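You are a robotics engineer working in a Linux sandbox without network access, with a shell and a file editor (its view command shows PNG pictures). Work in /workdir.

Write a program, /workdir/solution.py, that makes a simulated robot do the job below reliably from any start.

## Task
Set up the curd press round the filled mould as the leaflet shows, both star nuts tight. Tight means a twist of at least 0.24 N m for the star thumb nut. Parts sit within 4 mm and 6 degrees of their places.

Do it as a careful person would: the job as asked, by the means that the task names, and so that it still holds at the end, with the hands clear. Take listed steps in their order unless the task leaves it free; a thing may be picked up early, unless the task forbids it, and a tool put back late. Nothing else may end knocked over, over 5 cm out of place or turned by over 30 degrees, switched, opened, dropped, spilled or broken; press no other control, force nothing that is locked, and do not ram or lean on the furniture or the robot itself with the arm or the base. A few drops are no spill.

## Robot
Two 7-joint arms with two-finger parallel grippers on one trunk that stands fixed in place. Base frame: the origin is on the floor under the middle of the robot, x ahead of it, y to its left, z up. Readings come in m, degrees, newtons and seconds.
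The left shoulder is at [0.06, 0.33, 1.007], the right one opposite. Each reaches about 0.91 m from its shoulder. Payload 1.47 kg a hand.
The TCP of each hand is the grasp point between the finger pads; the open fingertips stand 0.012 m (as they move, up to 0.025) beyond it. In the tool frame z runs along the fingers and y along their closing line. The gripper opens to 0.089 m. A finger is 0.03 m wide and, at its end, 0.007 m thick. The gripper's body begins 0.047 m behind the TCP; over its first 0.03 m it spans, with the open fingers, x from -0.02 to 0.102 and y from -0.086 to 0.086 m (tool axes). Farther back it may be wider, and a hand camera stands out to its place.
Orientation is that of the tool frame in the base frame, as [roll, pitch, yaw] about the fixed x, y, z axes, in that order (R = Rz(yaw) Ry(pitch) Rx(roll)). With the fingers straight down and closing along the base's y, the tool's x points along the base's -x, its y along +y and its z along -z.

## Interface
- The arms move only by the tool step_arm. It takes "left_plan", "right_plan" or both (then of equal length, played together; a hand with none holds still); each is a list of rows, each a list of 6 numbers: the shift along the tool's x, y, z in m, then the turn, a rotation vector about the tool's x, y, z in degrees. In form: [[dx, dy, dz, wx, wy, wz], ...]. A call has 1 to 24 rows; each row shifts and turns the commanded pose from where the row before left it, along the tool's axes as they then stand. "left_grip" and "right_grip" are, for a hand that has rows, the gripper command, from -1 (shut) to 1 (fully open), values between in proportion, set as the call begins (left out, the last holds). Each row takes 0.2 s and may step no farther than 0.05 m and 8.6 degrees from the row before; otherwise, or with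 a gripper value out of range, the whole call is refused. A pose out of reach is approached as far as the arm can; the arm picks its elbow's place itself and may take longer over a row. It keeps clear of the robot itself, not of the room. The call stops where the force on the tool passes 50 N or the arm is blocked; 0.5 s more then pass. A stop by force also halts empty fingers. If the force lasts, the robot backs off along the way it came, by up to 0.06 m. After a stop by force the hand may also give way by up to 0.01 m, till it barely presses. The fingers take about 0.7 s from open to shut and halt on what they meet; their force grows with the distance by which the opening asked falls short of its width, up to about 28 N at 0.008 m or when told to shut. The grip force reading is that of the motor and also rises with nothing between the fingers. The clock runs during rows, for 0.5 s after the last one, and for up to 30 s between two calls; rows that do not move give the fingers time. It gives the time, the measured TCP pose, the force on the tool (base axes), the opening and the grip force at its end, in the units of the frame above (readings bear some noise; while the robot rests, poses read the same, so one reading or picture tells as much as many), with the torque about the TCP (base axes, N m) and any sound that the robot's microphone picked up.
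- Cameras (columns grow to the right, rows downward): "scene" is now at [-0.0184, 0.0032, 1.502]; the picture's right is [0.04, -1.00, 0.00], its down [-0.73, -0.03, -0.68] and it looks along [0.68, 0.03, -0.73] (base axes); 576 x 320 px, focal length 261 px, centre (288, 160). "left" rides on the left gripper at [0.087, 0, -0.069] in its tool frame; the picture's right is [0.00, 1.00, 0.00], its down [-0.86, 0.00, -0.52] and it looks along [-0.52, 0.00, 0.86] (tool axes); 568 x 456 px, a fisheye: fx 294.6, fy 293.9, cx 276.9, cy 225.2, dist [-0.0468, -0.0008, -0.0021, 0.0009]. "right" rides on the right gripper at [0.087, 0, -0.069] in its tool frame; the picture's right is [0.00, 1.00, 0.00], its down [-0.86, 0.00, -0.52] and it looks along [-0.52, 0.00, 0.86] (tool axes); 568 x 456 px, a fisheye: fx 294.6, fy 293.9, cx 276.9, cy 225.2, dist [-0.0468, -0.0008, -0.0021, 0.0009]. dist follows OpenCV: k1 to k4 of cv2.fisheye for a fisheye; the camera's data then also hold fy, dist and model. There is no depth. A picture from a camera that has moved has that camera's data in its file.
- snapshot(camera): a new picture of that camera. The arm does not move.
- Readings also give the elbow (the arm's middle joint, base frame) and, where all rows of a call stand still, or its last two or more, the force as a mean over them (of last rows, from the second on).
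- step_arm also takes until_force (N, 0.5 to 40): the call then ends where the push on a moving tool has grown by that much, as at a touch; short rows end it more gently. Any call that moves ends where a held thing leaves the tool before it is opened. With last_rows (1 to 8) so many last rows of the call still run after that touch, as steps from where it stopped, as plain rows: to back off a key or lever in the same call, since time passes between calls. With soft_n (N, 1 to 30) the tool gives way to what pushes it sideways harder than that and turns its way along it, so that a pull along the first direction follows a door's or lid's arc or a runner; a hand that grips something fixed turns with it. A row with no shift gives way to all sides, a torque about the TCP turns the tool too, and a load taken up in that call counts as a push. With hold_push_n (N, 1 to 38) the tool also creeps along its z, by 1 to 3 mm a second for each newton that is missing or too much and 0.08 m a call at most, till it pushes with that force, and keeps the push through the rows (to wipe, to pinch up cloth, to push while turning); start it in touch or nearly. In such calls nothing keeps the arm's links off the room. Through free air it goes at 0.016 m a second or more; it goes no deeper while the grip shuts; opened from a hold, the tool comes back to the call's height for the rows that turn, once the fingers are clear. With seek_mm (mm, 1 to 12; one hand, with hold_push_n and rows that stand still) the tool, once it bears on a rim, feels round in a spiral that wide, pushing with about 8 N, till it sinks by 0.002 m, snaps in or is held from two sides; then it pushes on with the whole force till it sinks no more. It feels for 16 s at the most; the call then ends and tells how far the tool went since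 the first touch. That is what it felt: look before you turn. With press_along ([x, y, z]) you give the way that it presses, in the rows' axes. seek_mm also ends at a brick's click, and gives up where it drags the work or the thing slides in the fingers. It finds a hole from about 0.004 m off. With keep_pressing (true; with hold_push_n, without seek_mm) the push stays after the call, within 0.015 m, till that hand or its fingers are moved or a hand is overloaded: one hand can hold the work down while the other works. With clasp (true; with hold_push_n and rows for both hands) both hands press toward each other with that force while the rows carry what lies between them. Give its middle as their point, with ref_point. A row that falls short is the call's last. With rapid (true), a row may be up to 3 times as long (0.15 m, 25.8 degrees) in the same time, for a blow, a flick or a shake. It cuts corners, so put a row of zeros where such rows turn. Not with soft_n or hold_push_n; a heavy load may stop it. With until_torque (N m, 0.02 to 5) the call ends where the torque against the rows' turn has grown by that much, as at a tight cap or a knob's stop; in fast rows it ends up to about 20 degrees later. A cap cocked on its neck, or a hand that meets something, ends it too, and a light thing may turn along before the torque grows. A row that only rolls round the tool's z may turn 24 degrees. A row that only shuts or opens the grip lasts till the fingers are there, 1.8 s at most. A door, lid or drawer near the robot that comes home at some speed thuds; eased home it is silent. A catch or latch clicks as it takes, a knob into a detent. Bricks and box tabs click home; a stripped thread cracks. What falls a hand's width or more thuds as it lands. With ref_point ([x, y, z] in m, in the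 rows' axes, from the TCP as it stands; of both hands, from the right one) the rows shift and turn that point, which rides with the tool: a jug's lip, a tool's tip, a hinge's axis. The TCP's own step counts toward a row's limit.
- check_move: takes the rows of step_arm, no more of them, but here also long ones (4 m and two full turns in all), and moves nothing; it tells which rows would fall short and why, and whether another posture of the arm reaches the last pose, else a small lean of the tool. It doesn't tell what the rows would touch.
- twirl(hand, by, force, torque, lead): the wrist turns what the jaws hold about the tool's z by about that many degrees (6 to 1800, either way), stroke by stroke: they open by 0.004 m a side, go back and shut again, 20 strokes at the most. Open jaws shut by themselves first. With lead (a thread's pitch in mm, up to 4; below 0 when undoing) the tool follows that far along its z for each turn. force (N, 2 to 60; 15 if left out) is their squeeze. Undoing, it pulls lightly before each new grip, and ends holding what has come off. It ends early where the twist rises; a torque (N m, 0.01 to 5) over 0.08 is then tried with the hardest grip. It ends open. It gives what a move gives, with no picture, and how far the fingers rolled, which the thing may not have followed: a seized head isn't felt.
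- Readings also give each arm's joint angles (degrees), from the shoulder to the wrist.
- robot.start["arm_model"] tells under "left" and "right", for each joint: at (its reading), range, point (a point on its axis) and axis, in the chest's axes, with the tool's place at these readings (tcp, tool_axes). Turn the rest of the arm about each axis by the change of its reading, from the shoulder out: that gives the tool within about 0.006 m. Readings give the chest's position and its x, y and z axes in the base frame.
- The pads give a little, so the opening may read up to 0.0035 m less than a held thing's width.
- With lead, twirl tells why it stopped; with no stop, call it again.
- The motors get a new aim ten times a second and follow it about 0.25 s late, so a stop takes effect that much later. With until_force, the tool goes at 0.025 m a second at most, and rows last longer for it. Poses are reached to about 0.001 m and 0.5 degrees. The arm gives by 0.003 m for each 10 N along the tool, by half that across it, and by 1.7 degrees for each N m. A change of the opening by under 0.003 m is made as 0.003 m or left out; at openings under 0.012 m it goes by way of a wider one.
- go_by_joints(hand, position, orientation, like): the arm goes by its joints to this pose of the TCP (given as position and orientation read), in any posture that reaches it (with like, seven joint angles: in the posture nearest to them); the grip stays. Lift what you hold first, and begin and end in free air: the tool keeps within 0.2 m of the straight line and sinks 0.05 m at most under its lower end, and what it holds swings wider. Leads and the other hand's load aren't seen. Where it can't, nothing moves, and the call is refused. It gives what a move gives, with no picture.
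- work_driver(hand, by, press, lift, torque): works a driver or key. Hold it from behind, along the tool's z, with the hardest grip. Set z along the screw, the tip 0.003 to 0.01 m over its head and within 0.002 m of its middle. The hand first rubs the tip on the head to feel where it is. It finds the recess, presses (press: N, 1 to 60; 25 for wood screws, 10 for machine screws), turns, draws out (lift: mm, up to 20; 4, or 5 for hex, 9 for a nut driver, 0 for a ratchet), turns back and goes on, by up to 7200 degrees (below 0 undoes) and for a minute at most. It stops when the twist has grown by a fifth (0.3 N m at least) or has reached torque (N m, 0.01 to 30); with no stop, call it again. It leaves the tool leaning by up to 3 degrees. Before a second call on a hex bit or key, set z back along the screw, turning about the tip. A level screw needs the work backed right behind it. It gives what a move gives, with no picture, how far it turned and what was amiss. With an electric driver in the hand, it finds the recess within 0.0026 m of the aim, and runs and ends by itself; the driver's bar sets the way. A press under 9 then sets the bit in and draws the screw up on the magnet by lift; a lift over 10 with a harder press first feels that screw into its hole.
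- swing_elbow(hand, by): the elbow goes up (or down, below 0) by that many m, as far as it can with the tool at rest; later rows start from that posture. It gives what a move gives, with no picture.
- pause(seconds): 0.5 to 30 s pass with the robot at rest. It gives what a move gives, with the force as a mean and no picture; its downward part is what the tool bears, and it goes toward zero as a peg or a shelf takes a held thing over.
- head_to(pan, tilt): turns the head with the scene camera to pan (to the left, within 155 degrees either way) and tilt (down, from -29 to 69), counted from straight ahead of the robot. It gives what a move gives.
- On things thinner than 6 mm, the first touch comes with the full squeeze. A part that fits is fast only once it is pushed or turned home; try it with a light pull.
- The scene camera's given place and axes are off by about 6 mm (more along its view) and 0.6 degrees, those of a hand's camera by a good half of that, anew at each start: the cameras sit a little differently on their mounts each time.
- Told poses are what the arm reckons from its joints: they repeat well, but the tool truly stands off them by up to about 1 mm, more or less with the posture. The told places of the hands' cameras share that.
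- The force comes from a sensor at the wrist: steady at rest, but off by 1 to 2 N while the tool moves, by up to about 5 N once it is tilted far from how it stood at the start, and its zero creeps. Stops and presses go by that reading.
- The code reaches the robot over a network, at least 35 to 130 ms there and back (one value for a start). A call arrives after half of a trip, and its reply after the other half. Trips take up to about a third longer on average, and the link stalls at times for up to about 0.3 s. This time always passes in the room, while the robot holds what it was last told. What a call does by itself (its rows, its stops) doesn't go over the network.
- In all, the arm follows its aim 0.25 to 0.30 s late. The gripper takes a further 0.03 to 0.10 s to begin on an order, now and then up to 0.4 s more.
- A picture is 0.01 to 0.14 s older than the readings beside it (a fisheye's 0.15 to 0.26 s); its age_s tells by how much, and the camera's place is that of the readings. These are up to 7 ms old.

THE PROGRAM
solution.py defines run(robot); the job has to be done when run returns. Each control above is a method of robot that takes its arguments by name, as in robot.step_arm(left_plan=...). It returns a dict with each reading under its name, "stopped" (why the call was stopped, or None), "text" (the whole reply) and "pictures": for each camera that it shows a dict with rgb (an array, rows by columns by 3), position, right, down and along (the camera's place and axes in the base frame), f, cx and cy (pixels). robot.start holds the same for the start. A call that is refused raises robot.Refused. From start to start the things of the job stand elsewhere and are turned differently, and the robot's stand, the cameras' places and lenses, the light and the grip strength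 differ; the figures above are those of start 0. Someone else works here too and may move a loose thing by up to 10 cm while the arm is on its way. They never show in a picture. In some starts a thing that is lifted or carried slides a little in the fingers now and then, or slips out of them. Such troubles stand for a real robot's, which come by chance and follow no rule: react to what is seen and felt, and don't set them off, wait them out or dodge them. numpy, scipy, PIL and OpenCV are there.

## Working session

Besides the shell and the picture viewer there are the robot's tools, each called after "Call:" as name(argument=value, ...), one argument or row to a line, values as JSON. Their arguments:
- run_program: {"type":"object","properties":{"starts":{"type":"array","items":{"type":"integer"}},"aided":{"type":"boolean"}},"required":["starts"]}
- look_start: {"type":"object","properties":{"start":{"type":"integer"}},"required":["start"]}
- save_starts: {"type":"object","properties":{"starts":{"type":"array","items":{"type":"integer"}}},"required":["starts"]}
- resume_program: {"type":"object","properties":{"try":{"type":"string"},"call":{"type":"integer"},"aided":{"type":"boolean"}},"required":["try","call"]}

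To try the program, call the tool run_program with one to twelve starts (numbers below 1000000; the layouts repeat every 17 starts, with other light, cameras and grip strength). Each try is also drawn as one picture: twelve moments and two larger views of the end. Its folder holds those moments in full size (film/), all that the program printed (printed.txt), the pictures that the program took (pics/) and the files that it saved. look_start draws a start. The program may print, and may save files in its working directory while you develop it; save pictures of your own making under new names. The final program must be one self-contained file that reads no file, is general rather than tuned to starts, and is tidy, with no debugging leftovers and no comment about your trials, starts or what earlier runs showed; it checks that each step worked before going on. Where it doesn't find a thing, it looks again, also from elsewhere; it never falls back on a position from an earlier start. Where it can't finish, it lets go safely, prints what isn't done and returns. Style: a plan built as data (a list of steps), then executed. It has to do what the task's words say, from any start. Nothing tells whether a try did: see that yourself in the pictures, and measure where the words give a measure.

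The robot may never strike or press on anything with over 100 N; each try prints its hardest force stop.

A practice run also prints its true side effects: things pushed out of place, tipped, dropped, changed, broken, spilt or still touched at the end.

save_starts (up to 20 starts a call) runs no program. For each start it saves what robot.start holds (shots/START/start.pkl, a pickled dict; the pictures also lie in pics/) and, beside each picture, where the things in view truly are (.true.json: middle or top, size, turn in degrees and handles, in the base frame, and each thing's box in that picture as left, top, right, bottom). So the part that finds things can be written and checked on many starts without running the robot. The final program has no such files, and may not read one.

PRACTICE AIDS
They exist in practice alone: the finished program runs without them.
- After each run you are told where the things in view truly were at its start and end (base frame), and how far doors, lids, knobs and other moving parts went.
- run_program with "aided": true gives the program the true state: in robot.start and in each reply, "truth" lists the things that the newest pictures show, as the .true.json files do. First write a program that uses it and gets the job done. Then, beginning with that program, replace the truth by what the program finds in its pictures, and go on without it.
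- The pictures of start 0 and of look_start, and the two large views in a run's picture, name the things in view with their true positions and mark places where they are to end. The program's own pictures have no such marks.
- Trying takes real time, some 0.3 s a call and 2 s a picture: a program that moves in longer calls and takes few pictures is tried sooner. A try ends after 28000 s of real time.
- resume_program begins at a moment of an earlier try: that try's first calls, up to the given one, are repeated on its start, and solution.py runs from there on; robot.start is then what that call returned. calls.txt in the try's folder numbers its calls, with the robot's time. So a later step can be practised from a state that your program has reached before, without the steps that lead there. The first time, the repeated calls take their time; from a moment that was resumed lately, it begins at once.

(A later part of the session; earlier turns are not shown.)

Call:
run_program(
  starts=[207,208,211,213,215,216,220,204,205,209,214,218],
)

```text
start 207: the program ran to its end; ended at 1487 s after 922 calls; force stops 0; side effects: none; picture: runs/027_start207/film.png
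truly, at the start (base frame, m): press base middle [0.719, -0.045, 0.854], turned -114.0 degrees; whey tray middle [0.597, 0.343, 0.769], turned 2.0 degrees; draining stand middle [0.774, 0.381, 0.771], turned -12.0 degrees; cheese mould middle [0.678, 0.169, 0.793], turned -1.0 degrees; follower disc middle [0.72, -0.305, 0.778], turned -90.0 degrees; pressure block middle [0.606, -0.431, 0.777], turned 144.0 degrees; cross bar middle [0.665, -0.228, 0.782], turned 0.0 degrees; brass collar middle [0.545, -0.164, 0.768], turned -98.0 degrees; brass collar middle [0.545, -0.311, 0.768], turned -134.0 degrees; star thumb nut middle [0.63, -0.3, 0.77], turned -90.0 degrees; star thumb nut middle [0.741, -0.395, 0.77], turned 28.0 degrees
truly, at the end (base frame, m): press base middle [0.72, -0.045, 0.854], turned -113.0 degrees; whey tray middle [0.721, -0.044, 0.797], turned -112.0 degrees; draining stand middle [0.721, -0.044, 0.803], turned -50.0 degrees; cheese mould middle [0.721, -0.044, 0.833], turned -18.0 degrees; follower disc middle [0.721, -0.044, 0.86], turned -63.0 degrees; pressure block middle [0.722, -0.044, 0.874], turned -142.0 degrees; cross bar middle [0.72, -0.044, 0.904], turned 67.0 degrees; star thumb nut middle [0.759, 0.047, 0.936], turned -96.0 degrees; star thumb nut middle [0.681, -0.137, 0.936], turned -151.0 degrees
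truly, parts that move: nutcracker lever turns from -95 (shut) to 0 (open) degrees: -95 at the start, -95 to -95 on the way, -95 at the end
Trying again: the collar is no longer where it was.
The press is set up and both nuts are tight.

start 208: the program ran to its end; ended at 1352 s after 856 calls; force stops 0; side effects: none; picture: runs/027_start208/film.png
truly, at the start (base frame, m): press base middle [0.688, 0.053, 0.854], turned -1.0 degrees; whey tray middle [0.583, 0.238, 0.769], turned 83.0 degrees; draining stand middle [0.735, 0.32, 0.772], turned -90.0 degrees; cheese mould middle [0.75, 0.198, 0.793], turned -90.0 degrees; follower disc middle [0.72, -0.305, 0.778], turned -90.0 degrees; pressure block middle [0.736, -0.383, 0.782], turned -69.0 degrees; cross bar middle [0.665, -0.228, 0.782], turned 0.0 degrees; brass collar middle [0.543, -0.172, 0.768], turned 38.0 degrees; brass collar middle [0.588, -0.167, 0.768], turned -123.0 degrees; star thumb nut middle [0.654, -0.406, 0.77], turned 64.0 degrees; star thumb nut middle [0.593, -0.402, 0.77], turned 101.0 degrees; dairy board middle [0.7, -0.02, 0.761], turned -90.0 degrees
truly, at the end (base frame, m): press base middle [0.689, 0.053, 0.854], turned -2.0 degrees; whey tray middle [0.688, 0.052, 0.797], turned -1.0 degrees; draining stand middle [0.688, 0.052, 0.803], turned -121.0 degrees; cheese mould middle [0.688, 0.051, 0.833], turned -105.0 degrees; follower disc middle [0.687, 0.052, 0.86], turned -62.0 degrees; pressure block middle [0.687, 0.053, 0.874], turned -31.0 degrees; cross bar middle [0.689, 0.053, 0.904], turned -2.0 degrees; star thumb nut middle [0.789, 0.05, 0.936], turned 43.0 degrees; star thumb nut middle [0.589, 0.055, 0.936], turned -53.0 degrees
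truly, parts that move: nutcracker lever turns from -95 (shut) to 0 (open) degrees: -95 at the start, -95 to -95 on the way, -95 at the end
The press is set up and both nuts are tight.

start 211: the program ran to its end; ended at 1486 s after 897 calls; force stops 0; side effects: none; picture: runs/027_start211/film.png
truly, at the start (base frame, m): press base middle [0.693, -0.037, 0.854], turned -122.0 degrees; whey tray middle [0.605, 0.225, 0.769], turned -90.0 degrees; draining stand middle [0.803, 0.381, 0.771], turned 128.0 degrees; cheese mould middle [0.75, 0.198, 0.793], turned -90.0 degrees; follower disc middle [0.751, -0.312, 0.778], turned -16.0 degrees; pressure block middle [0.741, -0.407, 0.782], turned -170.0 degrees; cross bar middle [0.665, -0.228, 0.782], turned 0.0 degrees; brass collar middle [0.553, -0.318, 0.768], turned 17.0 degrees; brass collar middle [0.576, -0.427, 0.761], turned -6.0 degrees; star thumb nut middle [0.693, -0.424, 0.765], turned -20.0 degrees; star thumb nut middle [0.632, -0.34, 0.77], turned 28.0 degrees
truly, at the end (base frame, m): press base middle [0.692, -0.034, 0.854], turned -121.0 degrees; whey tray middle [0.691, -0.034, 0.797], turned -121.0 degrees; draining stand middle [0.691, -0.034, 0.803], turned 78.0 degrees; cheese mould middle [0.692, -0.034, 0.833], turned -110.0 degrees; follower disc middle [0.693, -0.033, 0.86], turned 13.0 degrees; pressure block middle [0.693, -0.033, 0.874], turned -142.0 degrees; cross bar middle [0.692, -0.033, 0.904], turned 60.0 degrees; star thumb nut middle [0.641, -0.12, 0.936], turned -66.0 degrees; star thumb nut middle [0.743, 0.052, 0.936], turned 24.0 degrees
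truly, parts that move: nutcracker lever turns from -95 (shut) to 0 (open) degrees: -95 at the start, -95 to -95 on the way, -95 at the end
Trying again: the nut slipped out of the fingers.
The press is set up and both nuts are tight.

start 213: the program ran to its end; ended at 1735 s after 1064 calls; force stops 0; side effects: none; picture: runs/027_start213/film.png
truly, at the start (base frame, m): press base middle [0.67, -0.081, 0.854], turned -14.0 degrees; whey tray middle [0.575, 0.183, 0.769], turned -1.0 degrees; draining stand middle [0.728, 0.21, 0.772], turned 5.0 degrees; cheese mould middle [0.75, 0.098, 0.793], turned -90.0 degrees; follower disc middle [0.72, -0.405, 0.778], turned -90.0 degrees; pressure block middle [0.671, -0.554, 0.771], turned 172.0 degrees; cross bar middle [0.665, -0.328, 0.782], turned 0.0 degrees; brass collar middle [0.61, -0.247, 0.768], turned -105.0 degrees; brass collar middle [0.55, -0.392, 0.768], turned 2.0 degrees; star thumb nut middle [0.597, -0.456, 0.77], turned 117.0 degrees; star thumb nut middle [0.744, -0.481, 0.77], turned -152.0 degrees
truly, at the end (base frame, m): press base middle [0.662, -0.112, 0.854], turned -4.0 degrees; whey tray middle [0.662, -0.112, 0.797], turned 178.0 degrees; draining stand middle [0.661, -0.113, 0.803], turned -104.0 degrees; cheese mould middle [0.66, -0.114, 0.833], turned -103.0 degrees; follower disc middle [0.66, -0.113, 0.86], turned -58.0 degrees; pressure block middle [0.66, -0.113, 0.874], turned 40.0 degrees; cross bar middle [0.662, -0.112, 0.904], turned -4.0 degrees; brass collar middle [0.762, -0.118, 0.92], turned 40.0 degrees; star thumb nut middle [0.563, -0.105, 0.936], turned 50.0 degrees; star thumb nut middle [0.762, -0.119, 0.936], turned 62.0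 degrees
truly, parts that move: cherry stoner plunger slides from 0 (shut) to 34 (open) mm: -0 at the start, -0 to -0 on the way, -0 at the end; nutcracker lever turns from -95 (shut) to 0 (open) degrees: -95 at the start, -95 to -95 on the way, -95 at the end
Trying again: the tray would not go home.
Trying again: the stand slipped out of the fingers.
Trying again: the stand slipped out of the fingers.
Trying again: the follower slipped out of the fingers.
The press is set up and both nuts are tight.

start 215: the program ran to its end; ended at 1376 s after 800 calls; force stops 0; side effects: none; picture: runs/027_start215/film.png
truly, at the start (base frame, m): press base middle [0.64, -0.053, 0.854], turned -95.0 degrees; whey tray middle [0.605, 0.175, 0.769], turned -90.0 degrees; draining stand middle [0.718, 0.289, 0.772], turned -179.0 degrees; cheese mould middle [0.75, 0.148, 0.793], turned -90.0 degrees; follower disc middle [0.72, -0.355, 0.778], turned -90.0 degrees; pressure block middle [0.761, -0.508, 0.771], turned -178.0 degrees; cross bar middle [0.665, -0.278, 0.782], turned 0.0 degrees; brass collar middle [0.572, -0.228, 0.768], turned -29.0 degrees; brass collar middle [0.667, -0.22, 0.768], turned -120.0 degrees; star thumb nut middle [0.625, -0.416, 0.77], turned -1.0 degrees; star thumb nut middle [0.628, -0.476, 0.761], turned -60.0 degrees; dairy board middle [0.7, -0.07, 0.761], turned -90.0 degrees
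truly, at the end (base frame, m): press base middle [0.641, -0.053, 0.854], turned -96.0 degrees; whey tray middle [0.641, -0.053, 0.797], turned -96.0 degrees; draining stand middle [0.642, -0.054, 0.803], turned 154.0 degrees; cheese mould middle [0.642, -0.054, 0.833], turned -96.0 degrees; follower disc middle [0.642, -0.053, 0.86], turned -66.0 degrees; pressure block middle [0.643, -0.052, 0.874], turned -103.0 degrees; cross bar middle [0.641, -0.053, 0.904], turned 84.0 degrees; brass collar middle [0.631, -0.152, 0.92], turned -29.0 degrees; brass collar middle [0.651, 0.047, 0.92], turned -105.0 degrees; star thumb nut middle [0.651, 0.046, 0.936], turned -14.0 degrees; star thumb nut middle [0.631, -0.153, 0.936], turned -139.0 degrees
truly, parts that move: cherry stoner plunger slides from 0 (shut) to 34 (open) mm: -0 at the start, -0 to -0 on the way, -0 at the end; nutcracker lever turns from -95 (shut) to 0 (open) degrees: -95 at the start, -95 to -95 on the way, -95 at the end
Trying again: the mould is no longer where it was.
The press is set up and both nuts are tight.

start 216: the program ran to its end; ended at 1627 s after 957 calls; force stops 0; side effects: none; picture: runs/027_start216/film.png
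truly, at the start (base frame, m): press base middle [0.617, -0.061, 0.854], turned -97.0 degrees; whey tray middle [0.605, 0.225, 0.769], turned -90.0 degrees; draining stand middle [0.73, 0.384, 0.77], turned 176.0 degrees; cheese mould middle [0.717, 0.144, 0.793], turned 27.0 degrees; follower disc middle [0.72, -0.305, 0.778], turned -90.0 degrees; pressure block middle [0.734, -0.395, 0.782], turned 118.0 degrees; cross bar middle [0.665, -0.228, 0.782], turned 0.0 degrees; brass collar middle [0.563, -0.428, 0.759], turned 179.0 degrees; brass collar middle [0.564, -0.371, 0.768], turned -91.0 degrees; star thumb nut middle [0.63, -0.3, 0.77], turned -90.0 degrees; star thumb nut middle [0.591, -0.358, 0.77], turned -177.0 degrees
truly, at the end (base frame, m): press base middle [0.617, -0.058, 0.854], turned -97.0 degrees; whey tray middle [0.618, -0.057, 0.797], turned -97.0 degrees; draining stand middle [0.617, -0.058, 0.803], turned 136.0 degrees; cheese mould middle [0.617, -0.059, 0.833], turned 10.0 degrees; follower disc middle [0.616, -0.058, 0.86], turned -68.0 degrees; pressure block middle [0.615, -0.059, 0.874], turned 149.0 degrees; cross bar middle [0.617, -0.058, 0.904], turned 83.0 degrees; brass collar middle [0.604, -0.157, 0.92], turned -154.0 degrees; brass collar middle [0.63, 0.042, 0.92], turned -34.0 degrees; star thumb nut middle [0.63, 0.042, 0.936], turned -123.0 degrees; star thumb nut middle [0.604, -0.157, 0.936], turned 45.0 degrees
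truly, parts that move: nutcracker lever turns from -95 (shut) to 0 (open) degrees: -95 at the start, -95 to -95 on the way, -95 at the end
Trying again: the tray is no longer where it was.
Trying again: the collar is no longer where it was.
The press is set up and both nuts are tight.

start 220: the program ran to its end; ended at 1470 s after 884 calls; force stops 0; side effects: none; picture: runs/027_start220/film.png
truly, at the start (base frame, m): press base middle [0.733, -0.1, 0.854], turned -90.0 degrees; whey tray middle [0.605, 0.125, 0.769], turned -90.0 degrees; draining stand middle [0.717, 0.231, 0.772], turned -1.0 degrees; cheese mould middle [0.709, 0.082, 0.793], turned 93.0 degrees; follower disc middle [0.72, -0.405, 0.778], turned -90.0 degrees; pressure block middle [0.714, -0.492, 0.782], turned -40.0 degrees; cross bar middle [0.665, -0.328, 0.782], turned 0.0 degrees; brass collar middle [0.551, -0.497, 0.768], turned -130.0 degrees; brass collar middle [0.612, -0.259, 0.768], turned -125.0 degrees; star thumb nut middle [0.778, -0.462, 0.77], turned 173.0 degrees; star thumb nut middle [0.568, -0.434, 0.77], turned 73.0 degrees
truly, at the end (base frame, m): press base middle [0.729, -0.1, 0.854], turned -90.0 degrees; whey tray middle [0.73, -0.1, 0.797], turned -90.0 degrees; draining stand middle [0.731, -0.098, 0.803], turned -53.0 degrees; cheese mould middle [0.732, -0.098, 0.833], turned 73.0 degrees; follower disc middle [0.732, -0.099, 0.86], turned -59.0 degrees; pressure block middle [0.731, -0.1, 0.874], turned -11.0 degrees; cross bar middle [0.729, -0.099, 0.904], turned -90.0 degrees; brass collar middle [0.73, 0.0, 0.92], turned -106.0 degrees; star thumb nut middle [0.729, -0.2, 0.936], turned 26.0 degrees; star thumb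 nut middle [0.73, 0.0, 0.936], turned 26.0 degrees
truly, parts that move: cherry stoner plunger slides from 0 (shut) to 34 (open) mm: -0 at the start, -0 to -0 on the way, -0 at the end; nutcracker lever turns from -95 (shut) to 0 (open) degrees: -95 at the start, -95 to -95 on the way, -95 at the end
The press is set up and both nuts are tight.

start 204: the program ran to its end; ended at 1488 s after 879 calls; force stops 0; side effects: none; picture: runs/027_start204/film.png
truly, at the start (base frame, m): press base middle [0.733, 0.0, 0.854], turned -90.0 degrees; whey tray middle [0.605, 0.225, 0.769], turned -90.0 degrees; draining stand middle [0.736, 0.331, 0.772], turned 121.0 degrees; cheese mould middle [0.75, 0.198, 0.793], turned -90.0 degrees; follower disc middle [0.72, -0.305, 0.778], turned -90.0 degrees; pressure block middle [0.758, -0.411, 0.782], turned -167.0 degrees; cross bar middle [0.665, -0.228, 0.782], turned 0.0 degrees; brass collar middle [0.593, -0.01, 0.768], turned 34.0 degrees; brass collar middle [0.554, -0.284, 0.768], turned -16.0 degrees; star thumb nut middle [0.606, -0.338, 0.77], turned 175.0 degrees; star thumb nut middle [0.696, -0.413, 0.77], turned -20.0 degrees; dairy board middle [0.7, -0.02, 0.761], turned -90.0 degrees
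truly, at the end (base frame, m): press base middle [0.729, -0.001, 0.854], turned -91.0 degrees; whey tray middle [0.728, -0.002, 0.797], turned -91.0 degrees; draining stand middle [0.729, -0.002, 0.803], turned 85.0 degrees; cheese mould middle [0.729, -0.003, 0.833], turned -111.0 degrees; follower disc middle [0.729, -0.002, 0.86], turned -71.0 degrees; pressure block middle [0.728, -0.001, 0.874], turned -138.0 degrees; cross bar middle [0.728, -0.001, 0.904], turned -91.0 degrees; brass collar middle [0.728, -0.101, 0.92], turned 14.0 degrees; star thumb nut middle [0.731, 0.099, 0.936], turned 88.0 degrees; star thumb nut middle [0.727, -0.101, 0.936], turned -148.0 degrees
truly, parts that move: nutcracker lever turns from -95 (shut) to 0 (open) degrees: -95 at the start, -95 to -95 on the way, -95 at the end
The press is set up and both nuts are tight.

start 205: the program ran to its end; ended at 1375 s after 903 calls; force stops 0; side effects: none; picture: runs/027_start205/film.png
truly, at the start (base frame, m): press base middle [0.721, -0.108, 0.854], turned 162.0 degrees; whey tray middle [0.655, 0.125, 0.769], turned -90.0 degrees; draining stand middle [0.671, 0.267, 0.772], turned 170.0 degrees; cheese mould middle [0.761, 0.099, 0.793], turned -76.0 degrees; follower disc middle [0.77, -0.405, 0.778], turned -90.0 degrees; pressure block middle [0.794, -0.501, 0.782], turned 26.0 degrees; cross bar middle [0.715, -0.328, 0.782], turned 0.0 degrees; brass collar middle [0.615, -0.4, 0.768], turned -90.0 degrees; brass collar middle [0.59, -0.445, 0.768], turned 38.0 degrees; star thumb nut middle [0.68, -0.4, 0.77], turned -90.0 degrees; star thumb nut middle [0.64, -0.493, 0.77], turned 167.0 degrees
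truly, at the end (base frame, m): press base middle [0.722, -0.107, 0.854], turned 161.0 degrees; whey tray middle [0.722, -0.106, 0.797], turned 161.0 degrees; draining stand middle [0.722, -0.107, 0.803], turned 163.0 degrees; cheese mould middle [0.722, -0.108, 0.833], turned -85.0 degrees; follower disc middle [0.721, -0.107, 0.86], turned -70.0 degrees; pressure block middle [0.72, -0.107, 0.874], turned 57.0 degrees; cross bar middle [0.721, -0.108, 0.904], turned -19.0 degrees; brass collar middle [0.817, -0.139, 0.92], turned -35.0 degrees; brass collar middle [0.627, -0.075, 0.92], turned 65.0 degrees; star thumb nut middle [0.817, -0.14, 0.936], turned 73.0 degrees; star thumb nut middle [0.628, -0.075, 0.936], turned 120.0 degrees
truly, parts that move: nutcracker lever turns from -95 (shut) to 0 (open) degrees: -95 at the start, -95 to -95 on the way, -95 at the end; cherry stoner plunger slides from 0 (shut) to 34 (open) mm: -0 at the start, -0 to -0 on the way, -0 at the end
The press is set up and both nuts are tight.

start 209: the program ran to its end; ended at 1376 s after 857 calls; force stops 0; side effects: none; picture: runs/027_start209/film.png
truly, at the start (base frame, m): press base middle [0.713, -0.019, 0.854], turned -179.0 degrees; whey tray middle [0.605, 0.175, 0.769], turned -90.0 degrees; draining stand middle [0.687, 0.332, 0.771], turned 56.0 degrees; cheese mould middle [0.716, 0.174, 0.793], turned -170.0 degrees; follower disc middle [0.72, -0.355, 0.778], turned -90.0 degrees; pressure block middle [0.692, -0.46, 0.782], turned 158.0 degrees; cross bar middle [0.665, -0.278, 0.782], turned 0.0 degrees; brass collar middle [0.579, -0.177, 0.768], turned 154.0 degrees; brass collar middle [0.662, -0.234, 0.768], turned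 174.0 degrees; star thumb nut middle [0.63, -0.35, 0.77], turned -90.0 degrees; star thumb nut middle [0.759, -0.452, 0.77], turned -136.0 degrees; dairy board middle [0.7, -0.07, 0.761], turned -90.0 degrees
truly, at the end (base frame, m): press base middle [0.718, -0.015, 0.854], turned 180.0 degrees; whey tray middle [0.718, -0.014, 0.797], turned 180.0 degrees; draining stand middle [0.718, -0.014, 0.803], turned 27.0 degrees; cheese mould middle [0.718, -0.016, 0.833], turned 171.0 degrees; follower disc middle [0.718, -0.015, 0.86], turned -61.0 degrees; pressure block middle [0.718, -0.016, 0.874], turned -163.0 degrees; cross bar middle [0.718, -0.015, 0.904], turned 0.0 degrees; brass collar middle [0.618, -0.015, 0.92], turned 150.0 degrees; brass collar middle [0.818, -0.016, 0.92], turned -146.0 degrees; star thumb nut middle [0.818, -0.016, 0.936], turned -66.0 degrees; star thumb nut middle [0.618, -0.015, 0.936], turned 70.0 degrees
truly, parts that move: cherry stoner plunger slides from 0 (shut) to 34 (open) mm: -0 at the start, -0 to -0 on the way, -0 at the end; nutcracker lever turns from -95 (shut) to 0 (open) degrees: -95 at the start, -95 to -95 on the way, -95 at the end
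The press is set up and both nuts are tight.

start 214: the program ran to its end; ended at 1768 s after 1078 calls; force stops 0; side effects: none; picture: runs/027_start214/film.png
truly, at the start (base frame, m): press base middle [0.733, 0.0, 0.854], turned -90.0 degrees; whey tray middle [0.591, 0.252, 0.769], turned 91.0 degrees; draining stand middle [0.563, 0.103, 0.772], turned 7.0 degrees; cheese mould middle [0.723, 0.304, 0.793], turned -29.0 degrees; follower disc middle [0.72, -0.305, 0.778], turned -90.0 degrees; pressure block middle [0.602, -0.39, 0.782], turned -1.0 degrees; cross bar middle [0.665, -0.228, 0.782], turned 0.0 degrees; brass collar middle [0.551, -0.106, 0.768], turned -80.0 degrees; brass collar middle [0.582, -0.171, 0.768], turned 163.0 degrees; star thumb nut middle [0.769, -0.381, 0.77], turned 60.0 degrees; star thumb nut middle [0.594, -0.311, 0.77], turned 172.0 degrees
truly, at the end (base frame, m): press base middle [0.731, 0.0, 0.854], turned -89.0 degrees; whey tray middle [0.731, 0.001, 0.797], turned 90.0 degrees; draining stand middle [0.732, 0.001, 0.803], turned 3.0 degrees; cheese mould middle [0.734, 0.0, 0.833], turned -49.0 degrees; follower disc middle [0.734, 0.001, 0.86], turned -69.0 degrees; pressure block middle [0.734, 0.001, 0.874], turned 9.0 degrees; cross bar middle [0.731, 0.001, 0.904], turned -89.0 degrees; brass collar middle [0.733, -0.099, 0.92], turned -43.0 degrees; star thumb nut middle [0.732, -0.1, 0.936], turned -90.0 degrees; star thumb nut middle [0.73, 0.1, 0.936], turned 112.0 degrees
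truly, parts that move: nutcracker lever turns from -95 (shut) to 0 (open) degrees: -95 at the start, -95 to -95 on the way, -95 at the end; cherry stoner plunger slides from 0 (shut) to 34 (open) mm: -0 at the start, -0 to -0 on the way, -0 at the end
Trying again: the tray slipped out of the fingers.
Trying again: the bar slipped out of the fingers.
Trying again: the collar slipped out of the fingers.
Trying again: the nut slipped out of the fingers.
The press is set up and both nuts are tight.

start 218: the program ran to its end; ended at 1290 s after 763 calls; force stops 0; side effects: none; picture: runs/027_start218/film.png
truly, at the start (base frame, m): press base middle [0.637, 0.033, 0.854], turned -175.0 degrees; whey tray middle [0.605, 0.275, 0.769], turned -90.0 degrees; draining stand middle [0.728, 0.42, 0.772], turned 141.0 degrees; cheese mould middle [0.718, 0.239, 0.793], turned 165.0 degrees; follower disc middle [0.72, -0.255, 0.778], turned -90.0 degrees; pressure block middle [0.72, -0.363, 0.782], turned 16.0 degrees; cross bar middle [0.665, -0.178, 0.782], turned 0.0 degrees; brass collar middle [0.587, -0.116, 0.768], turned -82.0 degrees; brass collar middle [0.722, -0.13, 0.768], turned -104.0 degrees; star thumb nut middle [0.63, -0.25, 0.77], turned -90.0 degrees; star thumb nut middle [0.648, -0.364, 0.77], turned 145.0 degrees
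truly, at the end (base frame, m): press base middle [0.637, 0.032, 0.854], turned -176.0 degrees; whey tray middle [0.638, 0.033, 0.797], turned -176.0 degrees; draining stand middle [0.637, 0.032, 0.803], turned 105.0 degrees; cheese mould middle [0.637, 0.031, 0.833], turned 150.0 degrees; follower disc middle [0.635, 0.032, 0.86], turned -67.0 degrees; cross bar middle [0.637, 0.033, 0.904], turned 4.0 degrees; star thumb nut middle [0.736, 0.04, 0.936], turned -172.0 degrees; star thumb nut middle [0.537, 0.025, 0.936], turned 15.0 degrees
truly, parts that move: nutcracker lever turns from -95 (shut) to 0 (open) degrees: -95 at the start, -95 to -95 on the way, -95 at the end; cherry stoner plunger slides from 0 (shut) to 34 (open) mm: -0 at the start, -0 to -0 on the way, -0 at the end
The press is set up and both nuts are tight.
```

View /workdir/runs/027_start213/film.png

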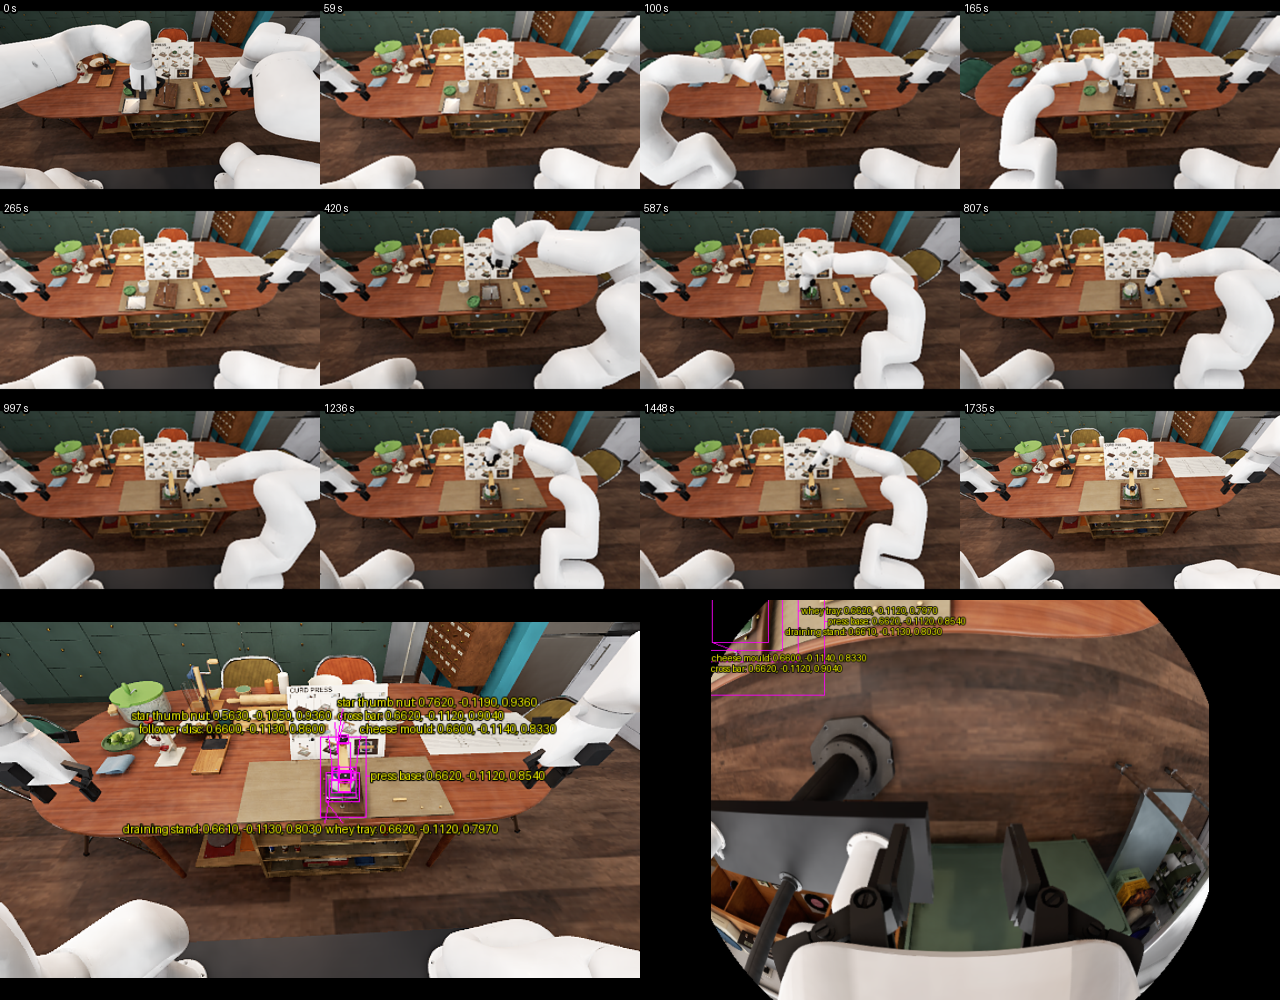

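```bash
cd /workdir && cp solution.py bak/solution_027.py && ls runs/027_start213 runs/027_start213/film && head -c 3000 runs/027_start213/calls.txt && cat src/g_job.py
```

```text
runs/027_start213:
calls.txt
film
film.png
pics
printed.txt
solution.py

runs/027_start213/film:
00_0s.png
01_59s.png
02_100s.png
03_165s.png
04_265s.png
05_420s.png
06_587s.png
07_807s.png
08_997s.png
09_1236s.png
10_1448s.png
11_1735s.png
1 0.8 s step_arm
2 3.6 s step_arm
3 6.5 s go_by_joints
4 7.3 s step_arm
5 10.1 s step_arm
6 14.5 s go_by_joints
7 15.3 s step_arm
8 17.9 s step_arm
9 18.9 s pause
10 19.0 s snapshot
11 20.6 s step_arm
12 21.7 s pause
13 21.7 s snapshot
14 24.2 s step_arm
15 25.3 s pause
16 25.3 s snapshot
17 26.7 s step_arm
18 27.8 s pause
19 27.9 s snapshot
20 32.0 s step_arm
21 32.8 s step_arm
22 34.6 s step_arm
23 35.6 s pause
24 35.7 s snapshot
25 37.3 s step_arm
26 38.4 s pause
27 38.4 s snapshot
28 40.1 s step_arm
29 41.1 s pause
30 41.2 s snapshot
31 43.3 s step_arm
32 44.3 s pause
33 44.4 s snapshot
34 58.6 s step_arm
35 60.2 s step_arm
36 63.9 s step_arm
37 64.9 s pause
38 65.0 s snapshot
39 66.6 s step_arm
40 68.1 s step_arm
41 69.1 s pause
42 69.2 s snapshot
43 70.0 s step_arm
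44 72.2 s step_arm
45 73.3 s pause
46 73.3 s snapshot
47 79.3 s step_arm
48 80.8 s step_arm
49 81.8 s step_arm
50 82.9 s pause
51 82.9 s snapshot
52 83.9 s step_arm
53 84.7 s step_arm
54 85.5 s step_arm
55 86.3 s step_arm
56 90.7 s step_arm
57 91.7 s step_arm
58 94.1 s step_arm
59 95.1 s pause
60 95.2 s snapshot
61 100.5 s step_arm
62 103.0 s step_arm
63 104.6 s step_arm
64 105.7 s pause
65 105.7 s snapshot
66 108.3 s step_arm
67 109.1 s step_arm
68 110.0 s step_arm
69 110.7 s step_arm
70 113.8 s step_arm
71 115.4 s step_arm
72 116.5 s pause
73 116.5 s snapshot
74 119.2 s step_arm
75 120.0 s step_arm
76 123.1 s step_arm
77 124.7 s step_arm
78 125.7 s pause
79 125.8 s snapshot
80 128.4 s step_arm
81 129.2 s step_arm
82 130.0 s step_arm
83 130.8 s step_arm
84 133.8 s step_arm
85 135.0 s step_arm
86 139.9 s step_arm
87 141.5 s step_arm
88 142.6 s pause
89 142.6 s snapshot
90 145.5 s step_arm
91 146.3 s step_arm
92 147.1 s step_arm
93 147.9 s step_arm
94 149.0 s pause
95 149.0 s snapshot
96 151.8 s step_arm
97 154.8 s step_arm
98 155.9 s step_arm
99 163.3 s step_arm
100 164.9 s step_arm
101 170.1 s step_arm
102 171.5 s step_arm
103 173.5 s step_arm
104 177.9 s step_arm
105 178.9 s step_arm
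106 181.1 s step_arm
107 182.1 s step_arm
108 185.5 s step_arm
109 186.3 s step_arm
110 189.1 s step_arm
111 192.5 s go_by_joints
112 193.9 s step_arm
113 195.8 s step_arm
114 196.9 s pause
115 196.9 s snapshot
116 198.6 s step_arm
117 199.6 s pause
118 199.7 s snapshot
119 201.4 s step_arm
120 202.4 s pause
121 202.5 s snapshot
122 203.8 s step_arm
123 204.8 s pause
124 204.9 s snapshot
125 208.2 s step_arm
126 209.0 s step_arm
127 211.6 s step_arm
128 212.6 s pause
129 212.7 s snapshot
130 214.3 s step_arm
131 215.4 s pause
132 215.4 s snapshot
133 217.9 s step_arm
134 219.5 s pause
135 220.3 s step_arm
136 221.3 s pause
137 221.4 s snapshot
138 223.5 s step_arm
139 224.5 s pause
140 224.6 s snapshot
141 236.9 s step_arm
142 237.8 s step_arm
143 241.6 s step_arm
144 242.6 s pause
145 242.7 s snapshot
146 244.3 s step_arm
147 245.8 s step_arm
148 246.8 s pause
149 246.9 s snapshot
150 247.7 s step_arm
151 249.9 s step_arm
152 251.0 s pause
153 251.0 s snapshot
154 261.9 s step_arm
155 264.7 s step# ---------------------------------------------------------------- the job

LANDMARKS = ("board", "base", "bar", "mould", "tray", "follower")
SMALL_PARTS = ("stand", "block", "nut", "nut", "collar", "collar")
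SURVEY_STATIONS = ((0.58, 0.46, 1.05, 20), (0.6, 0.29, 1.03, 20), (0.58, 0.12, 1.06, 20), (0.66, 0.13, 1.02, 15))
ATTEMPTS = 9
PITCH, FREE_TURNS, TIGHT, CLAMPED_HEIGHT = 0.00125, 5.5, 0.35, 0.167
FIRST_DEPTH = 0.005
YIELD = 0.0001
STROKE_ROW, ROWS_PER_LOBE = 360 / 42, 6
TURNING = Hold(0.036, 0.011, (-0.003,), 0, tilts=range(0, 51, 10))


@dataclass(frozen=True)
class Seat:
    """A part's place: how far along the rods' line and how high over the base's underside, how deep the
    part enters it, and by how much its height may be off when it is home.

    The way in is sought first by light probes, each at another spot, and then by seeks, which feel round under pressure.
    """
    kind: str
    offset: float
    height: float
    entry: float
    slack: float = 0.004
    probes: int = 0
    seeks: int = 3

    @property
    def hover(self):
        return max(self.entry + 0.012, 0.03)


class Job:
    def __init__(self, robot):
        self.scene = Scene()
        self.hands = [Hand(robot, side, self.scene) for side in ("left", "right")]
        self.hand = self.hands[0]
        self.errors = Trouble, robot.Refused, ValueError
        self.surveys, self.turns, self.in_doubt = 0, collections.Counter(), False

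    def use(self, hand):
        """Makes a hand the working one, with the other out of its way."""
        if hand is not self.hand:
            self.hand.park()
        self.hand = hand
        return hand

    def recover(self):
        """Leaves the working hand empty and at rest."""
        hand = self.hand
        if hand.grasp:
            with contextlib.suppress(*self.errors):
                self.put_aside()
        if hand.grasp:
            hand.sink(hand.aim[2, 3] - TABLE_TOP, 3)
            self.release(LIFT)
        if hand.squeezing:
            hand.set_fingers(hand.opening + 0.011)
        if hand.clearance(hand.aim[None], hand_balls(hand.opening), self.scene.parts)[0] < 0.008:
            hand.rise(0.03, until_force=6)
        hand.retire()

    def persist(self, action, *arguments):
        """Repeats an action, starting afresh after each trouble, till it tells that its aim is met."""
        reason = "it never came right"
        for _ in range(ATTEMPTS):
            try:
                if self.hand.awry and self.scene.parts:
                    self.hand.retire()
                if self.in_doubt and action is not Job.survey:
                    self.resurvey()
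                if action(self, *arguments):
                    return
            except self.errors as trouble:
                reason, self.in_doubt = str(trouble), bool(self.scene.parts)
                print(f"Trying again: {reason}.")
                with contextlib.suppress(*self.errors):
                    self.recover()
        raise Trouble(reason)

    # ---- looking

    def overview(self):
        """Pictures of the whole board from above by each hand, from other places each time."""
        swerve, views = (0, 25, -25)[self.surveys % 3], {}
        self.surveys += 1
        for hand in sorted(self.hands, key=lambda hand: hand is not self.hand):
            self.use(hand).set_fingers(FULL_OPENING)
            views[hand] = []
            for x, y, z, tilt in SURVEY_STATIONS:
                hand.travel(tool_at([x + abs(swerve) / 2000, y * hand.outward - 0.03, z, swerve, tilt, 0]))
                views[hand].append(hand.look())
        return views

    def discover(self, kinds, views):
        for kind in kinds:
            part = Part(kind, None)
            finds = self.scene.find(part, views)
            if not finds:
                raise Trouble(f"the {kind} was not found")
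            part.pose = finds[0].pose
            self.scene.parts.append(part)

    def get_ready(self):
        for hand in self.hands:
            hand.unfold()
        return True

    def survey(self):
        """Calibrates the hands' cameras and finds all parts."""
        views = self.overview()
        self.scene.parts.clear()
        fingers = {hand: spot_fingers(views[hand]) for hand in self.hands}
        for kinds in (LANDMARKS, SMALL_PARTS):
            for hand in self.hands:
                hand.mount = calibrate(fingers[hand], views[hand], self.scene.parts)
            self.discover(kinds, sum(views.values(), []))
        self.in_doubt = False
        return True

    def resurvey(self):
        """Finds the press and the loose parts again after something has moved."""
        scene, views = self.scene, sum(self.overview().values(), [])
        if not scene.find_press(views):
            raise Trouble("the press was not found again")
        for part in sorted(scene.loose, key=lambda part: not scene.absent(part, views)):
            finds = scene.find(part, views)
            if finds and (norm(finds[0].pose[:3, 3] - part.pose[:3, 3]) > 0.012 or scene.absent(part, views)):
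                part.pose = finds[0].pose
        self.in_doubt = False

    def close_views(self, part):
        """Yields ever more close pictures of a part, all those taken so far each time."""
        views = []
        for hand in sorted(self.hands, key=lambda hand: norm(hand.shoulder - part.middle) - 0.12 * (hand is self.hand)):
            for tool in hand.viewpoints(part):
                self.use(hand)
                if hand.route(hand.aim, tool, hand.obstacles):
                    cramped = hand.clearance(hand.aim[None], hand_balls(FULL_OPENING), hand.obstacles)[0] < 0.005
                    if cramped and hand.opening < FULL_OPENING - 0.003:
                        hand.travel(tool)
                    hand.set_fingers(FULL_OPENING)
                    hand.travel(tool)
                    views.append(hand.look())
                    yield views
        if len(views) < 2:
            raise Trouble(f"the {part.kind} can't be seen closely")
        yield views

    def examine(self, part):
        """Finds out exactly how a part and its neighbours lie."""
        scene = self.scene
        for _ in range(4):
            expected = part.middle
            for views in itertools.islice(self.close_views(part), 2, 5):
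                finds = scene.find(part, views, thorough=True)
                rivals = [find for find in finds if angle_between(find.pose[:3, 2], finds[0].pose[:3, 2]) > 25]
                if not rivals or part.shape.reversible or rivals[0].evidence < 0.9 * finds[0].evidence:
                    break
            if finds:
                part.pose = finds[0].pose
            near = [other for other in scene.loose if other is not part and norm(other.middle - expected) < 0.2]
            if not finds or any(scene.absent(other, views) for other in near):
                self.resurvey()
            elif norm(part.middle - expected) < 0.03:
                for other in near:
                    if norm(other.middle - part.middle) < other.shape.bound + part.shape.bound + 0.04:
                        scene.refine(other, views, scene.parts, 0.003)
                return views
        raise Trouble(f"the {part.kind} was not found again")

    def sight(self, part):
        """Takes a last look from above at a part that the hand is about to take."""
        views, others = [self.hand.look()], self.scene.besides(part)
        sweep(part, views, others, min(0.003, part.shape.sure_reach))
        fit([part], views, others, (0.002, 0.002, 0, 0, 0, 0))
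        if likeness(part, views, others)[0] < LEAST_LIKENESS:
            raise Trouble(f"the {part.kind} is no longer where it was")

    def follow_held(self, view):
        """Fits the held part's pose in the fingers to a picture."""
        grasp = self.hand.grasp
        fit_held(grasp.part, view, self.hand.obstacles)
        grasp.tool = inverse(grasp.part.pose) @ view.tool

    # ---- taking and putting

    def take(self, transfer):
        hand, grasp, part = self.use(transfer.arm), transfer.grasp, transfer.grasp.part
        hand.set_fingers(grasp.opening)
        hand.travel(shifted(transfer.take, UP * LIFT))
        self.sight(part)
        hand.settle(shifted(part.pose @ grasp.tool, UP * LIFT))
        hand.sink(LIFT, 4)
        if hand.tool[2, 3] - transfer.take[2, 3] > 0.003:
            raise Trouble(f"the fingers met something on their way to the {part.kind}")
        hand.set_fingers(0)
        if abs(hand.opening - grasp.width) > min(0.005, 0.6 * grasp.width):
            hand.set_fingers(grasp.opening)
            raise Trouble(f"the fingers did not get a good hold of the {part.kind}")
        hand.grasp = grasp
        self.withdraw(LIFT)
        self.follow_held(hand.look())

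    def withdraw(self, height):
        """Lifts the held part; if it is caught, it is left where it is."""
        hand, kind, low = self.hand, self.hand.grasp.part.kind, self.hand.aim[2, 3]
        if all(hand.rise(low + height - hand.aim[2, 3], until_force=4) for _ in range(2)):
            hand.sink(hand.aim[2, 3] - low, 3)
            self.release(LIFT)
            raise Trouble(f"the {kind} is caught")

    def approach(self, goal, hover, like):
        """The tool's pose over a goal for the held part, turned as near to a given pose as can be."""
        hand, grasp = self.hand, self.hand.grasp
        leaves = shifted(equivalents(grasp.part.shape, goal) @ grasp.tool, UP * grasp.fall)
        costs = hand.descent_costs(shifted(leaves, UP * 0.003), hover - grasp.fall - 0.003, grasp, hand.obstacles, -MARGIN)
        costs += norm(turn_of(leaves @ inverse(like)), axis=1) / 10
        if np.isinf(costs.min()):
            raise Trouble(f"the {grasp.part.kind} can't be put in its place as it is held")
        return shifted(leaves[costs.argmin()], UP * (hover - grasp.fall))

    def release(self, height):
        hand, grasp = self.hand, self.hand.grasp
        hand.grasp = None
        grasp.part.pose = shifted(grasp.part.pose, -UP * grasp.fall)
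        hand.set_fingers(grasp.opening)
        hand.rise(height - grasp.fall)

    def place_of(self, seat):
        """The pose of a part in its seat: on the middle of what carries it, leaning to the press's own middle."""
        place, carrier = self.scene.press[0].pose @ pose((seat.offset, 0, seat.height)), self.scene.press[-1]
        if seat.kind not in ROCKING:
            astray = (carrier.pose - place)[:3, 3] * [1, 1, 0]
            place = shifted(place, astray * max(0, 1 - 0.0007 / (norm(astray) + 1e-9)))
        return place

    def line_up(self, seat, probe):
        """Holds the part over its seat, going by pictures that show both; later probes lie on a spiral round it."""
        hand = self.hand
        aside = upright(0.0011 * spiral(probe), 0.4 * np.sin(2 * probe))
        for _ in range(3):
            view = hand.look()
            self.follow_held(view)
            if self.scene.track_press([view], (0.004, 0.004, 0.0005, 0, 0, 2)) < LEAST_LIKENESS:
                raise Trouble("the press is no longer where it was")
            place = self.place_of(seat) @ aside
            miss = norm((hand.grasp.part.middle - place[:3, 3])[:2])
            hand.settle(self.approach(place, seat.hover, hand.tool))
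            if miss < 0.002:
                break

    def insert(self, seat, like):
        hand, grasp = self.hand, self.hand.grasp
        hand.travel(self.approach(self.place_of(seat), seat.hover, like))

        def excess():
            return grasp.part.middle[2] - grasp.part.shape.height / 2 - grasp.fall - self.place_of(seat)[2, 3]

        def enters():
            free = hand.torque
            return not hand.sink(excess() + grasp.fall - seat.entry + FIRST_DEPTH, 3) and norm(hand.torque - free) < 0.12

        for attempt in range(seat.probes + seat.seeks):
            probing = attempt < seat.probes
            self.line_up(seat, attempt * probing)
            if not probing or enters():
                for least in (0, seat.slack):
                    if excess() > least:
                        hand.sink(excess() + 0.003 * (not grasp.fall), 3)
                if excess() > seat.slack and (not probing or excess() < seat.entry - 2 * FIRST_DEPTH):
                    hand.seek()
            if excess() < seat.slack:
                return self.release(seat.hover)
            self.withdraw(seat.hover - grasp.fall - excess())
        raise Trouble(f"the {seat.kind} would not go home")

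    def free_spots(self, part):
        """Poses on the board with room around them, the handiest first: upright, or lying for an overturned part."""
        board, shape = self.scene.parts[0], part.shape
        places = carry(board.pose, lattice(np.arange(-0.14, 0.141, 0.02), np.arange(-0.36, 0.361, 0.03), 0.011).reshape(-1, 3))
        attitude = pose((-shape.height / 2, 0, shape.radius), turn([0, 90, 0])) if part.overturned else pose()
        yaws = np.arange(0, 360 if part.overturned else 180 if shape.period == 180 else 1, 45)
        places, yaws = np.repeat(places, len(yaws), 0), np.tile(yaws, len(places))
        spots = upright(places, yaws) @ attitude
        points = carry(spots, shape.rims[::4])
        room = np.min([other.distance(points).min(1) for other in self.scene.besides(part, board)], 0)
        if self.in_doubt:
            room = np.minimum(room, self.scene.press[0].distance(points).min(1) / 3)
        flat = (np.abs(self.scene.level(points) - BOARD_TOP) < 0.003).all(1)
        worth = np.minimum(room, 0.05) - 0.1 * norm(places - part.middle, axis=1) - 0.1 * np.abs(places[:, 0] - 0.62)
        worth[~flat | (room < 0.008)] = -np.inf
        while np.isfinite(worth.max()):
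            yield spots[worth.argmax()]
            worth[(norm(places - places[worth.argmax()], axis=1) < 0.07) & (yaws == yaws[worth.argmax()])] = -np.inf

    def set_down(self, spot, like):
        hand = self.hand
        hand.travel(self.approach(spot, LIFT, like))
        hand.sink(LIFT - hand.grasp.fall + 0.003, 3)
        self.release(LIFT)

    def put_aside(self):
        hand, grasp, base = self.hand, self.hand.grasp, self.scene.press[0]
        rims = carry(grasp.part.pose, grasp.part.shape.rims)
        if base.distance(rims).min() < 0.008:
            self.withdraw(base.pose[2, 3] + ROD_TOP + 0.012 - rims[:, 2].min())
        for spot in self.free_spots(grasp.part):
            leaves = shifted(equivalents(grasp.part.shape, spot) @ grasp.tool, UP * grasp.fall)
            if np.isfinite(hand.descent_costs(leaves, LIFT - grasp.fall, grasp, hand.obstacles)).any():
                return self.set_down(spot, hand.tool)
        raise Trouble(f"there is no room to put the {grasp.part.kind} down")

    def make_way(self, part, seat, margin):
        """Moves the part, or a neighbour that bars the fingers, to a spot from where the job can go on; tells if it did."""
        scene, place = self.scene, self.place_of(seat)
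        neighbours = sorted(scene.loose, key=lambda other: norm(other.middle - part.middle))[1:3]
        blockers = [other for other in neighbours
                    if plan_transfer(self.hands, part, place, seat.hover, scene.besides(part, other))]
        for mover in [part, *blockers]:
            for spot in itertools.islice(self.free_spots(mover), 20):
                moved = Part(mover.kind, spot)
                then = [moved, *scene.besides(mover)]
                taken = moved if mover is part else part
                if plan_transfer(self.hands, taken, place, seat.hover, [other for other in then if other is not taken]):
                    if mover is not part:
                        self.examine(mover)
                    transfer = plan_transfer(self.hands, mover, spot, LIFT, scene.besides(mover), margin)
                    if transfer:
                        self.take(transfer)
                        self.set_down(spot, transfer.leave)
                        return True
        return False

    def review(self, part):
        """Looks at a part on the press from two sides, and brings it and the press up to date."""
        scene = self.scene
        views = next(itertools.islice(self.close_views(part), 1, None))
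        if scene.track_press(views) < LEAST_LIKENESS:
            raise Trouble("the press is no longer where it was")
        others = [other for other in scene.besides(part) if other.kind not in ROCKING]
        rises = (0, -0.006, 0.006) if part.kind in ROCKING else (0,)
        trials = [Part(part.kind, shifted(part.pose, UP * rise)) for rise in rises]
        for trial in trials:
            sweep(trial, views, others, 0.005, spins(part))
            fit([trial], views, others, FREE)
        part.pose = max(trials, key=lambda trial: likeness(trial, views, others)[0]).pose
        if likeness(part, views, others)[0] < LEAST_LIKENESS:
            raise Trouble(f"the {part.kind} is not where it was put")
        return views

    def confirm(self, part, seat):
        """Tells whether the part is seen to be home in its seat; if so, it counts as a piece of the press."""
        scene, views = self.scene, self.review(part)
        places = equivalents(part.shape, scene.press[0].pose @ pose((seat.offset, 0, seat.height)))
        place = places[norm(turn_of(places @ inverse(part.pose)), axis=1).argmin()]
        misses = carry(part.pose, part.shape.rims) - carry(place, part.shape.rims)
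        askew = part.shape.period == 180 and norm(turn_of(place @ inverse(part.pose))) > 5.5
        heights = misses[:, 2].mean() if seat.kind in ROCKING else misses[:, 2]
        if askew or norm(misses.mean(0)[:2]) > 0.0036 or np.abs(heights).max() > seat.slack + 0.001:
            return False
        part.pose = upright([*part.middle[:2], place[2, 3]], bearing(part.pose[:3, 0]))
        if seat.kind not in ROCKING:
            fit([part], views, scene.parts, LEVEL, (3, 2, 2))
        part.seated = True
        scene.parts.append(scene.parts.pop(scene.parts.index(part)))
        return True

    def mount(self, seat):
        """Brings a part to its seat; tells whether it is seen to be home."""
        scene, place = self.scene, self.place_of(seat)
        part = min((part for part in scene.loose if part.kind == seat.kind),
                   key=lambda part: (norm(part.middle - place[:3, 3]) > 0.05, part.tilt))
        self.examine(part)
        if norm(part.middle - place[:3, 3]) < 0.05 and self.confirm(part, seat):
            return True
        for margin in (MARGIN, -MARGIN / 2):
            transfer = plan_transfer(self.hands, part, self.place_of(seat), seat.hover, scene.besides(part), margin)
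            if transfer:
                self.take(transfer)
                self.insert(seat, transfer.leave)
                return self.confirm(part, seat)
            if self.make_way(part, seat, margin):
                return False
        raise Trouble(f"the {part.kind} can't be taken as it lies")

    # ---- turning the nuts

    def plan_stroke(self, nut):
        """The hand and the tool poses, about the nut's middle, of the longest clockwise stroke that is clear."""
        options, others = [], self.scene.besides(nut)
        centre = upright(nut.middle - UP * nut.shape.height / 2)
        for hand, tilt in itertools.product(self.hands, TURNING.tilts):
            headings = bearing(nut.middle - hand.shoulder) - STROKE_ROW * np.arange(-16, 17)
            tools = centre @ upright((0, 0, 0), headings) @ TURNING.tool((0, 0, 0), TURNING.lows[0], tilt)
            able = hand.reaches(tools, -0.003) & hand.reaches(shifted(tools, UP * 0.03), -0.001)
            able &= hand.clearance(shifted(tools, -UP * 0.006), hand_balls(TURNING.width + TURNING.play), others) > 0.001
            for lobes in range(1, 5):
                rows = lobes * ROWS_PER_LOBE
                for first in range(len(tools) - rows):
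                    if able[first:first + rows + 1].all():
                        cost = 3 / lobes + (tilt / 45) ** 2 + abs(first + rows / 2 - 16) / 20 + 0.2 * (hand is not self.hand)
                        options.append((cost, hand, tools[first:first + rows + 1]))
        if not options:
            raise Trouble("a nut can't be reached to turn it")
        return min(options, key=lambda option: option[0])[1:]

    def wind(self, nut, goal):
        """Turns a nut down till its turns add up to the goal or it is tight; tells whether it is tight."""
        self.review(nut)
        hand, stroke = self.plan_stroke(nut)
        self.use(hand).set_fingers(TURNING.width + TURNING.play)
        hand.travel(shifted(stroke[0], UP * 0.03))
        before = nut.middle
        self.sight(nut)
        stroke = shifted(stroke, nut.middle - before)
        hand.settle(shifted(stroke[0], UP * 0.03))
        hand.sink(0.03, 4)
        if hand.tool[2, 3] - stroke[0, 2, 3] > 0.003:
            raise Trouble("the fingers met something on their way to a nut")
        hand.play(stroke[:1])
        lead = np.outer(np.arange(len(stroke)), -UP * PITCH * STROKE_ROW / 360)
        while True:
            first_push = hand.set_fingers(0)
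            if abs(hand.opening - TURNING.width) > 0.004:
                raise Trouble("the fingers did not get a good hold of a nut")
            stop = hand.play(shifted(stroke, lead)[1:], until_torque=TIGHT)
            last_push = -hand.set_fingers(TURNING.width + TURNING.play)
            rows = norm(turn_of(stroke @ inverse(hand.tool)), axis=1).argmin()
            self.turns[nut] += rows * STROKE_ROW
            nut.pose = shifted(nut.pose, lead[rows])
            if stop and "torque" not in stop:
                raise Trouble(f"turning a nut was stopped: {stop}")
            if stop or self.turns[nut] >= goal:
                hand.rise(0.03)
                return bool(stop)
            # The next stroke gives way to the nut's sideways push at both its ends, so that the press stays put.
            pushes = first_push + np.outer(np.linspace(0, 1, len(stroke)), last_push)
            stroke = shifted(stroke, lead[-1] + np.clip(pushes * YIELD, -0.001, 0.001) * [1, 1, 0])
            hand.play(stroke[-2::-1])

    def tighten(self):
        """Turns the nuts in turn, so that the bar stays level; tells whether both stayed tight."""
        nuts, tight_in_a_row = self.scene.named("nut"), 0
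        for nut in nuts * 6:
            before = self.turns[nut]
            tight = self.wind(nut, max(FREE_TURNS * 360, max(self.turns.values(), default=0) + 100))
            tight &= nut.pose[2, 3] - self.scene.press[0].pose[2, 3] < CLAMPED_HEIGHT + 0.003
            tight_in_a_row = (tight_in_a_row + 1 if self.turns[nut] - before < 45 else 1) * tight
            if tight_in_a_row == 2:
                return True
        return False

    def finish(self):
        for hand in self.hands:
            hand.park()
        return True


PLAN = [
    ("bring the arms into posture", Job.get_ready),
    ("find the parts", Job.survey),
    ("put the tray between the base's pins", Job.mount, Seat("tray", 0, 0.028, 0.008, probes=2, seeks=2)),
    ("put the draining stand in the tray", Job.mount, Seat("stand", 0, 0.032, 0.012, probes=2, seeks=2)),
    ("put the mould in the stand", Job.mount, Seat("mould", 0, 0.0395, 0.0145, probes=2, seeks=2)),
    ("put the follower on the curd", Job.mount, Seat("follower", 0, 0.083, 0.0215)),
    ("put the block over the follower's knob", Job.mount, Seat("block", 0, 0.093, 0.024)),
    ("put the cross bar over the rods", Job.mount, Seat("bar", 0, 0.135, 0.051, 0.005, probes=11, seeks=0)),
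    ("put a collar on the first rod", Job.mount, Seat("collar", ROD_OFFSET, 0.153, 0.033, 0.01)),
    ("put a collar on the second rod", Job.mount, Seat("collar", -ROD_OFFSET, 0.153, 0.033, 0.01)),
    ("put a star nut on the first rod", Job.mount, Seat("nut", ROD_OFFSET, 0.174, 0.0114, 0.005)),
    ("put a star nut on the second rod", Job.mount, Seat("nut", -ROD_OFFSET, 0.174, 0.0114, 0.005)),
    ("tighten both nuts", Job.tighten),
    ("take the hands clear", Job.finish),
]


def run(robot):
    job = Job(robot)
    for index, (_, *step) in enumerate(PLAN):
        try:
            job.persist(*step)
        except job.errors as trouble:
            print(f"Giving up: {trouble}. Not done: {'; '.join(name for name, *_ in PLAN[index:-1])}.")
            with contextlib.suppress(*job.errors):
                job.recover()
                job.finish()
            return
    print("The press is set up and both nuts are tight.")
```

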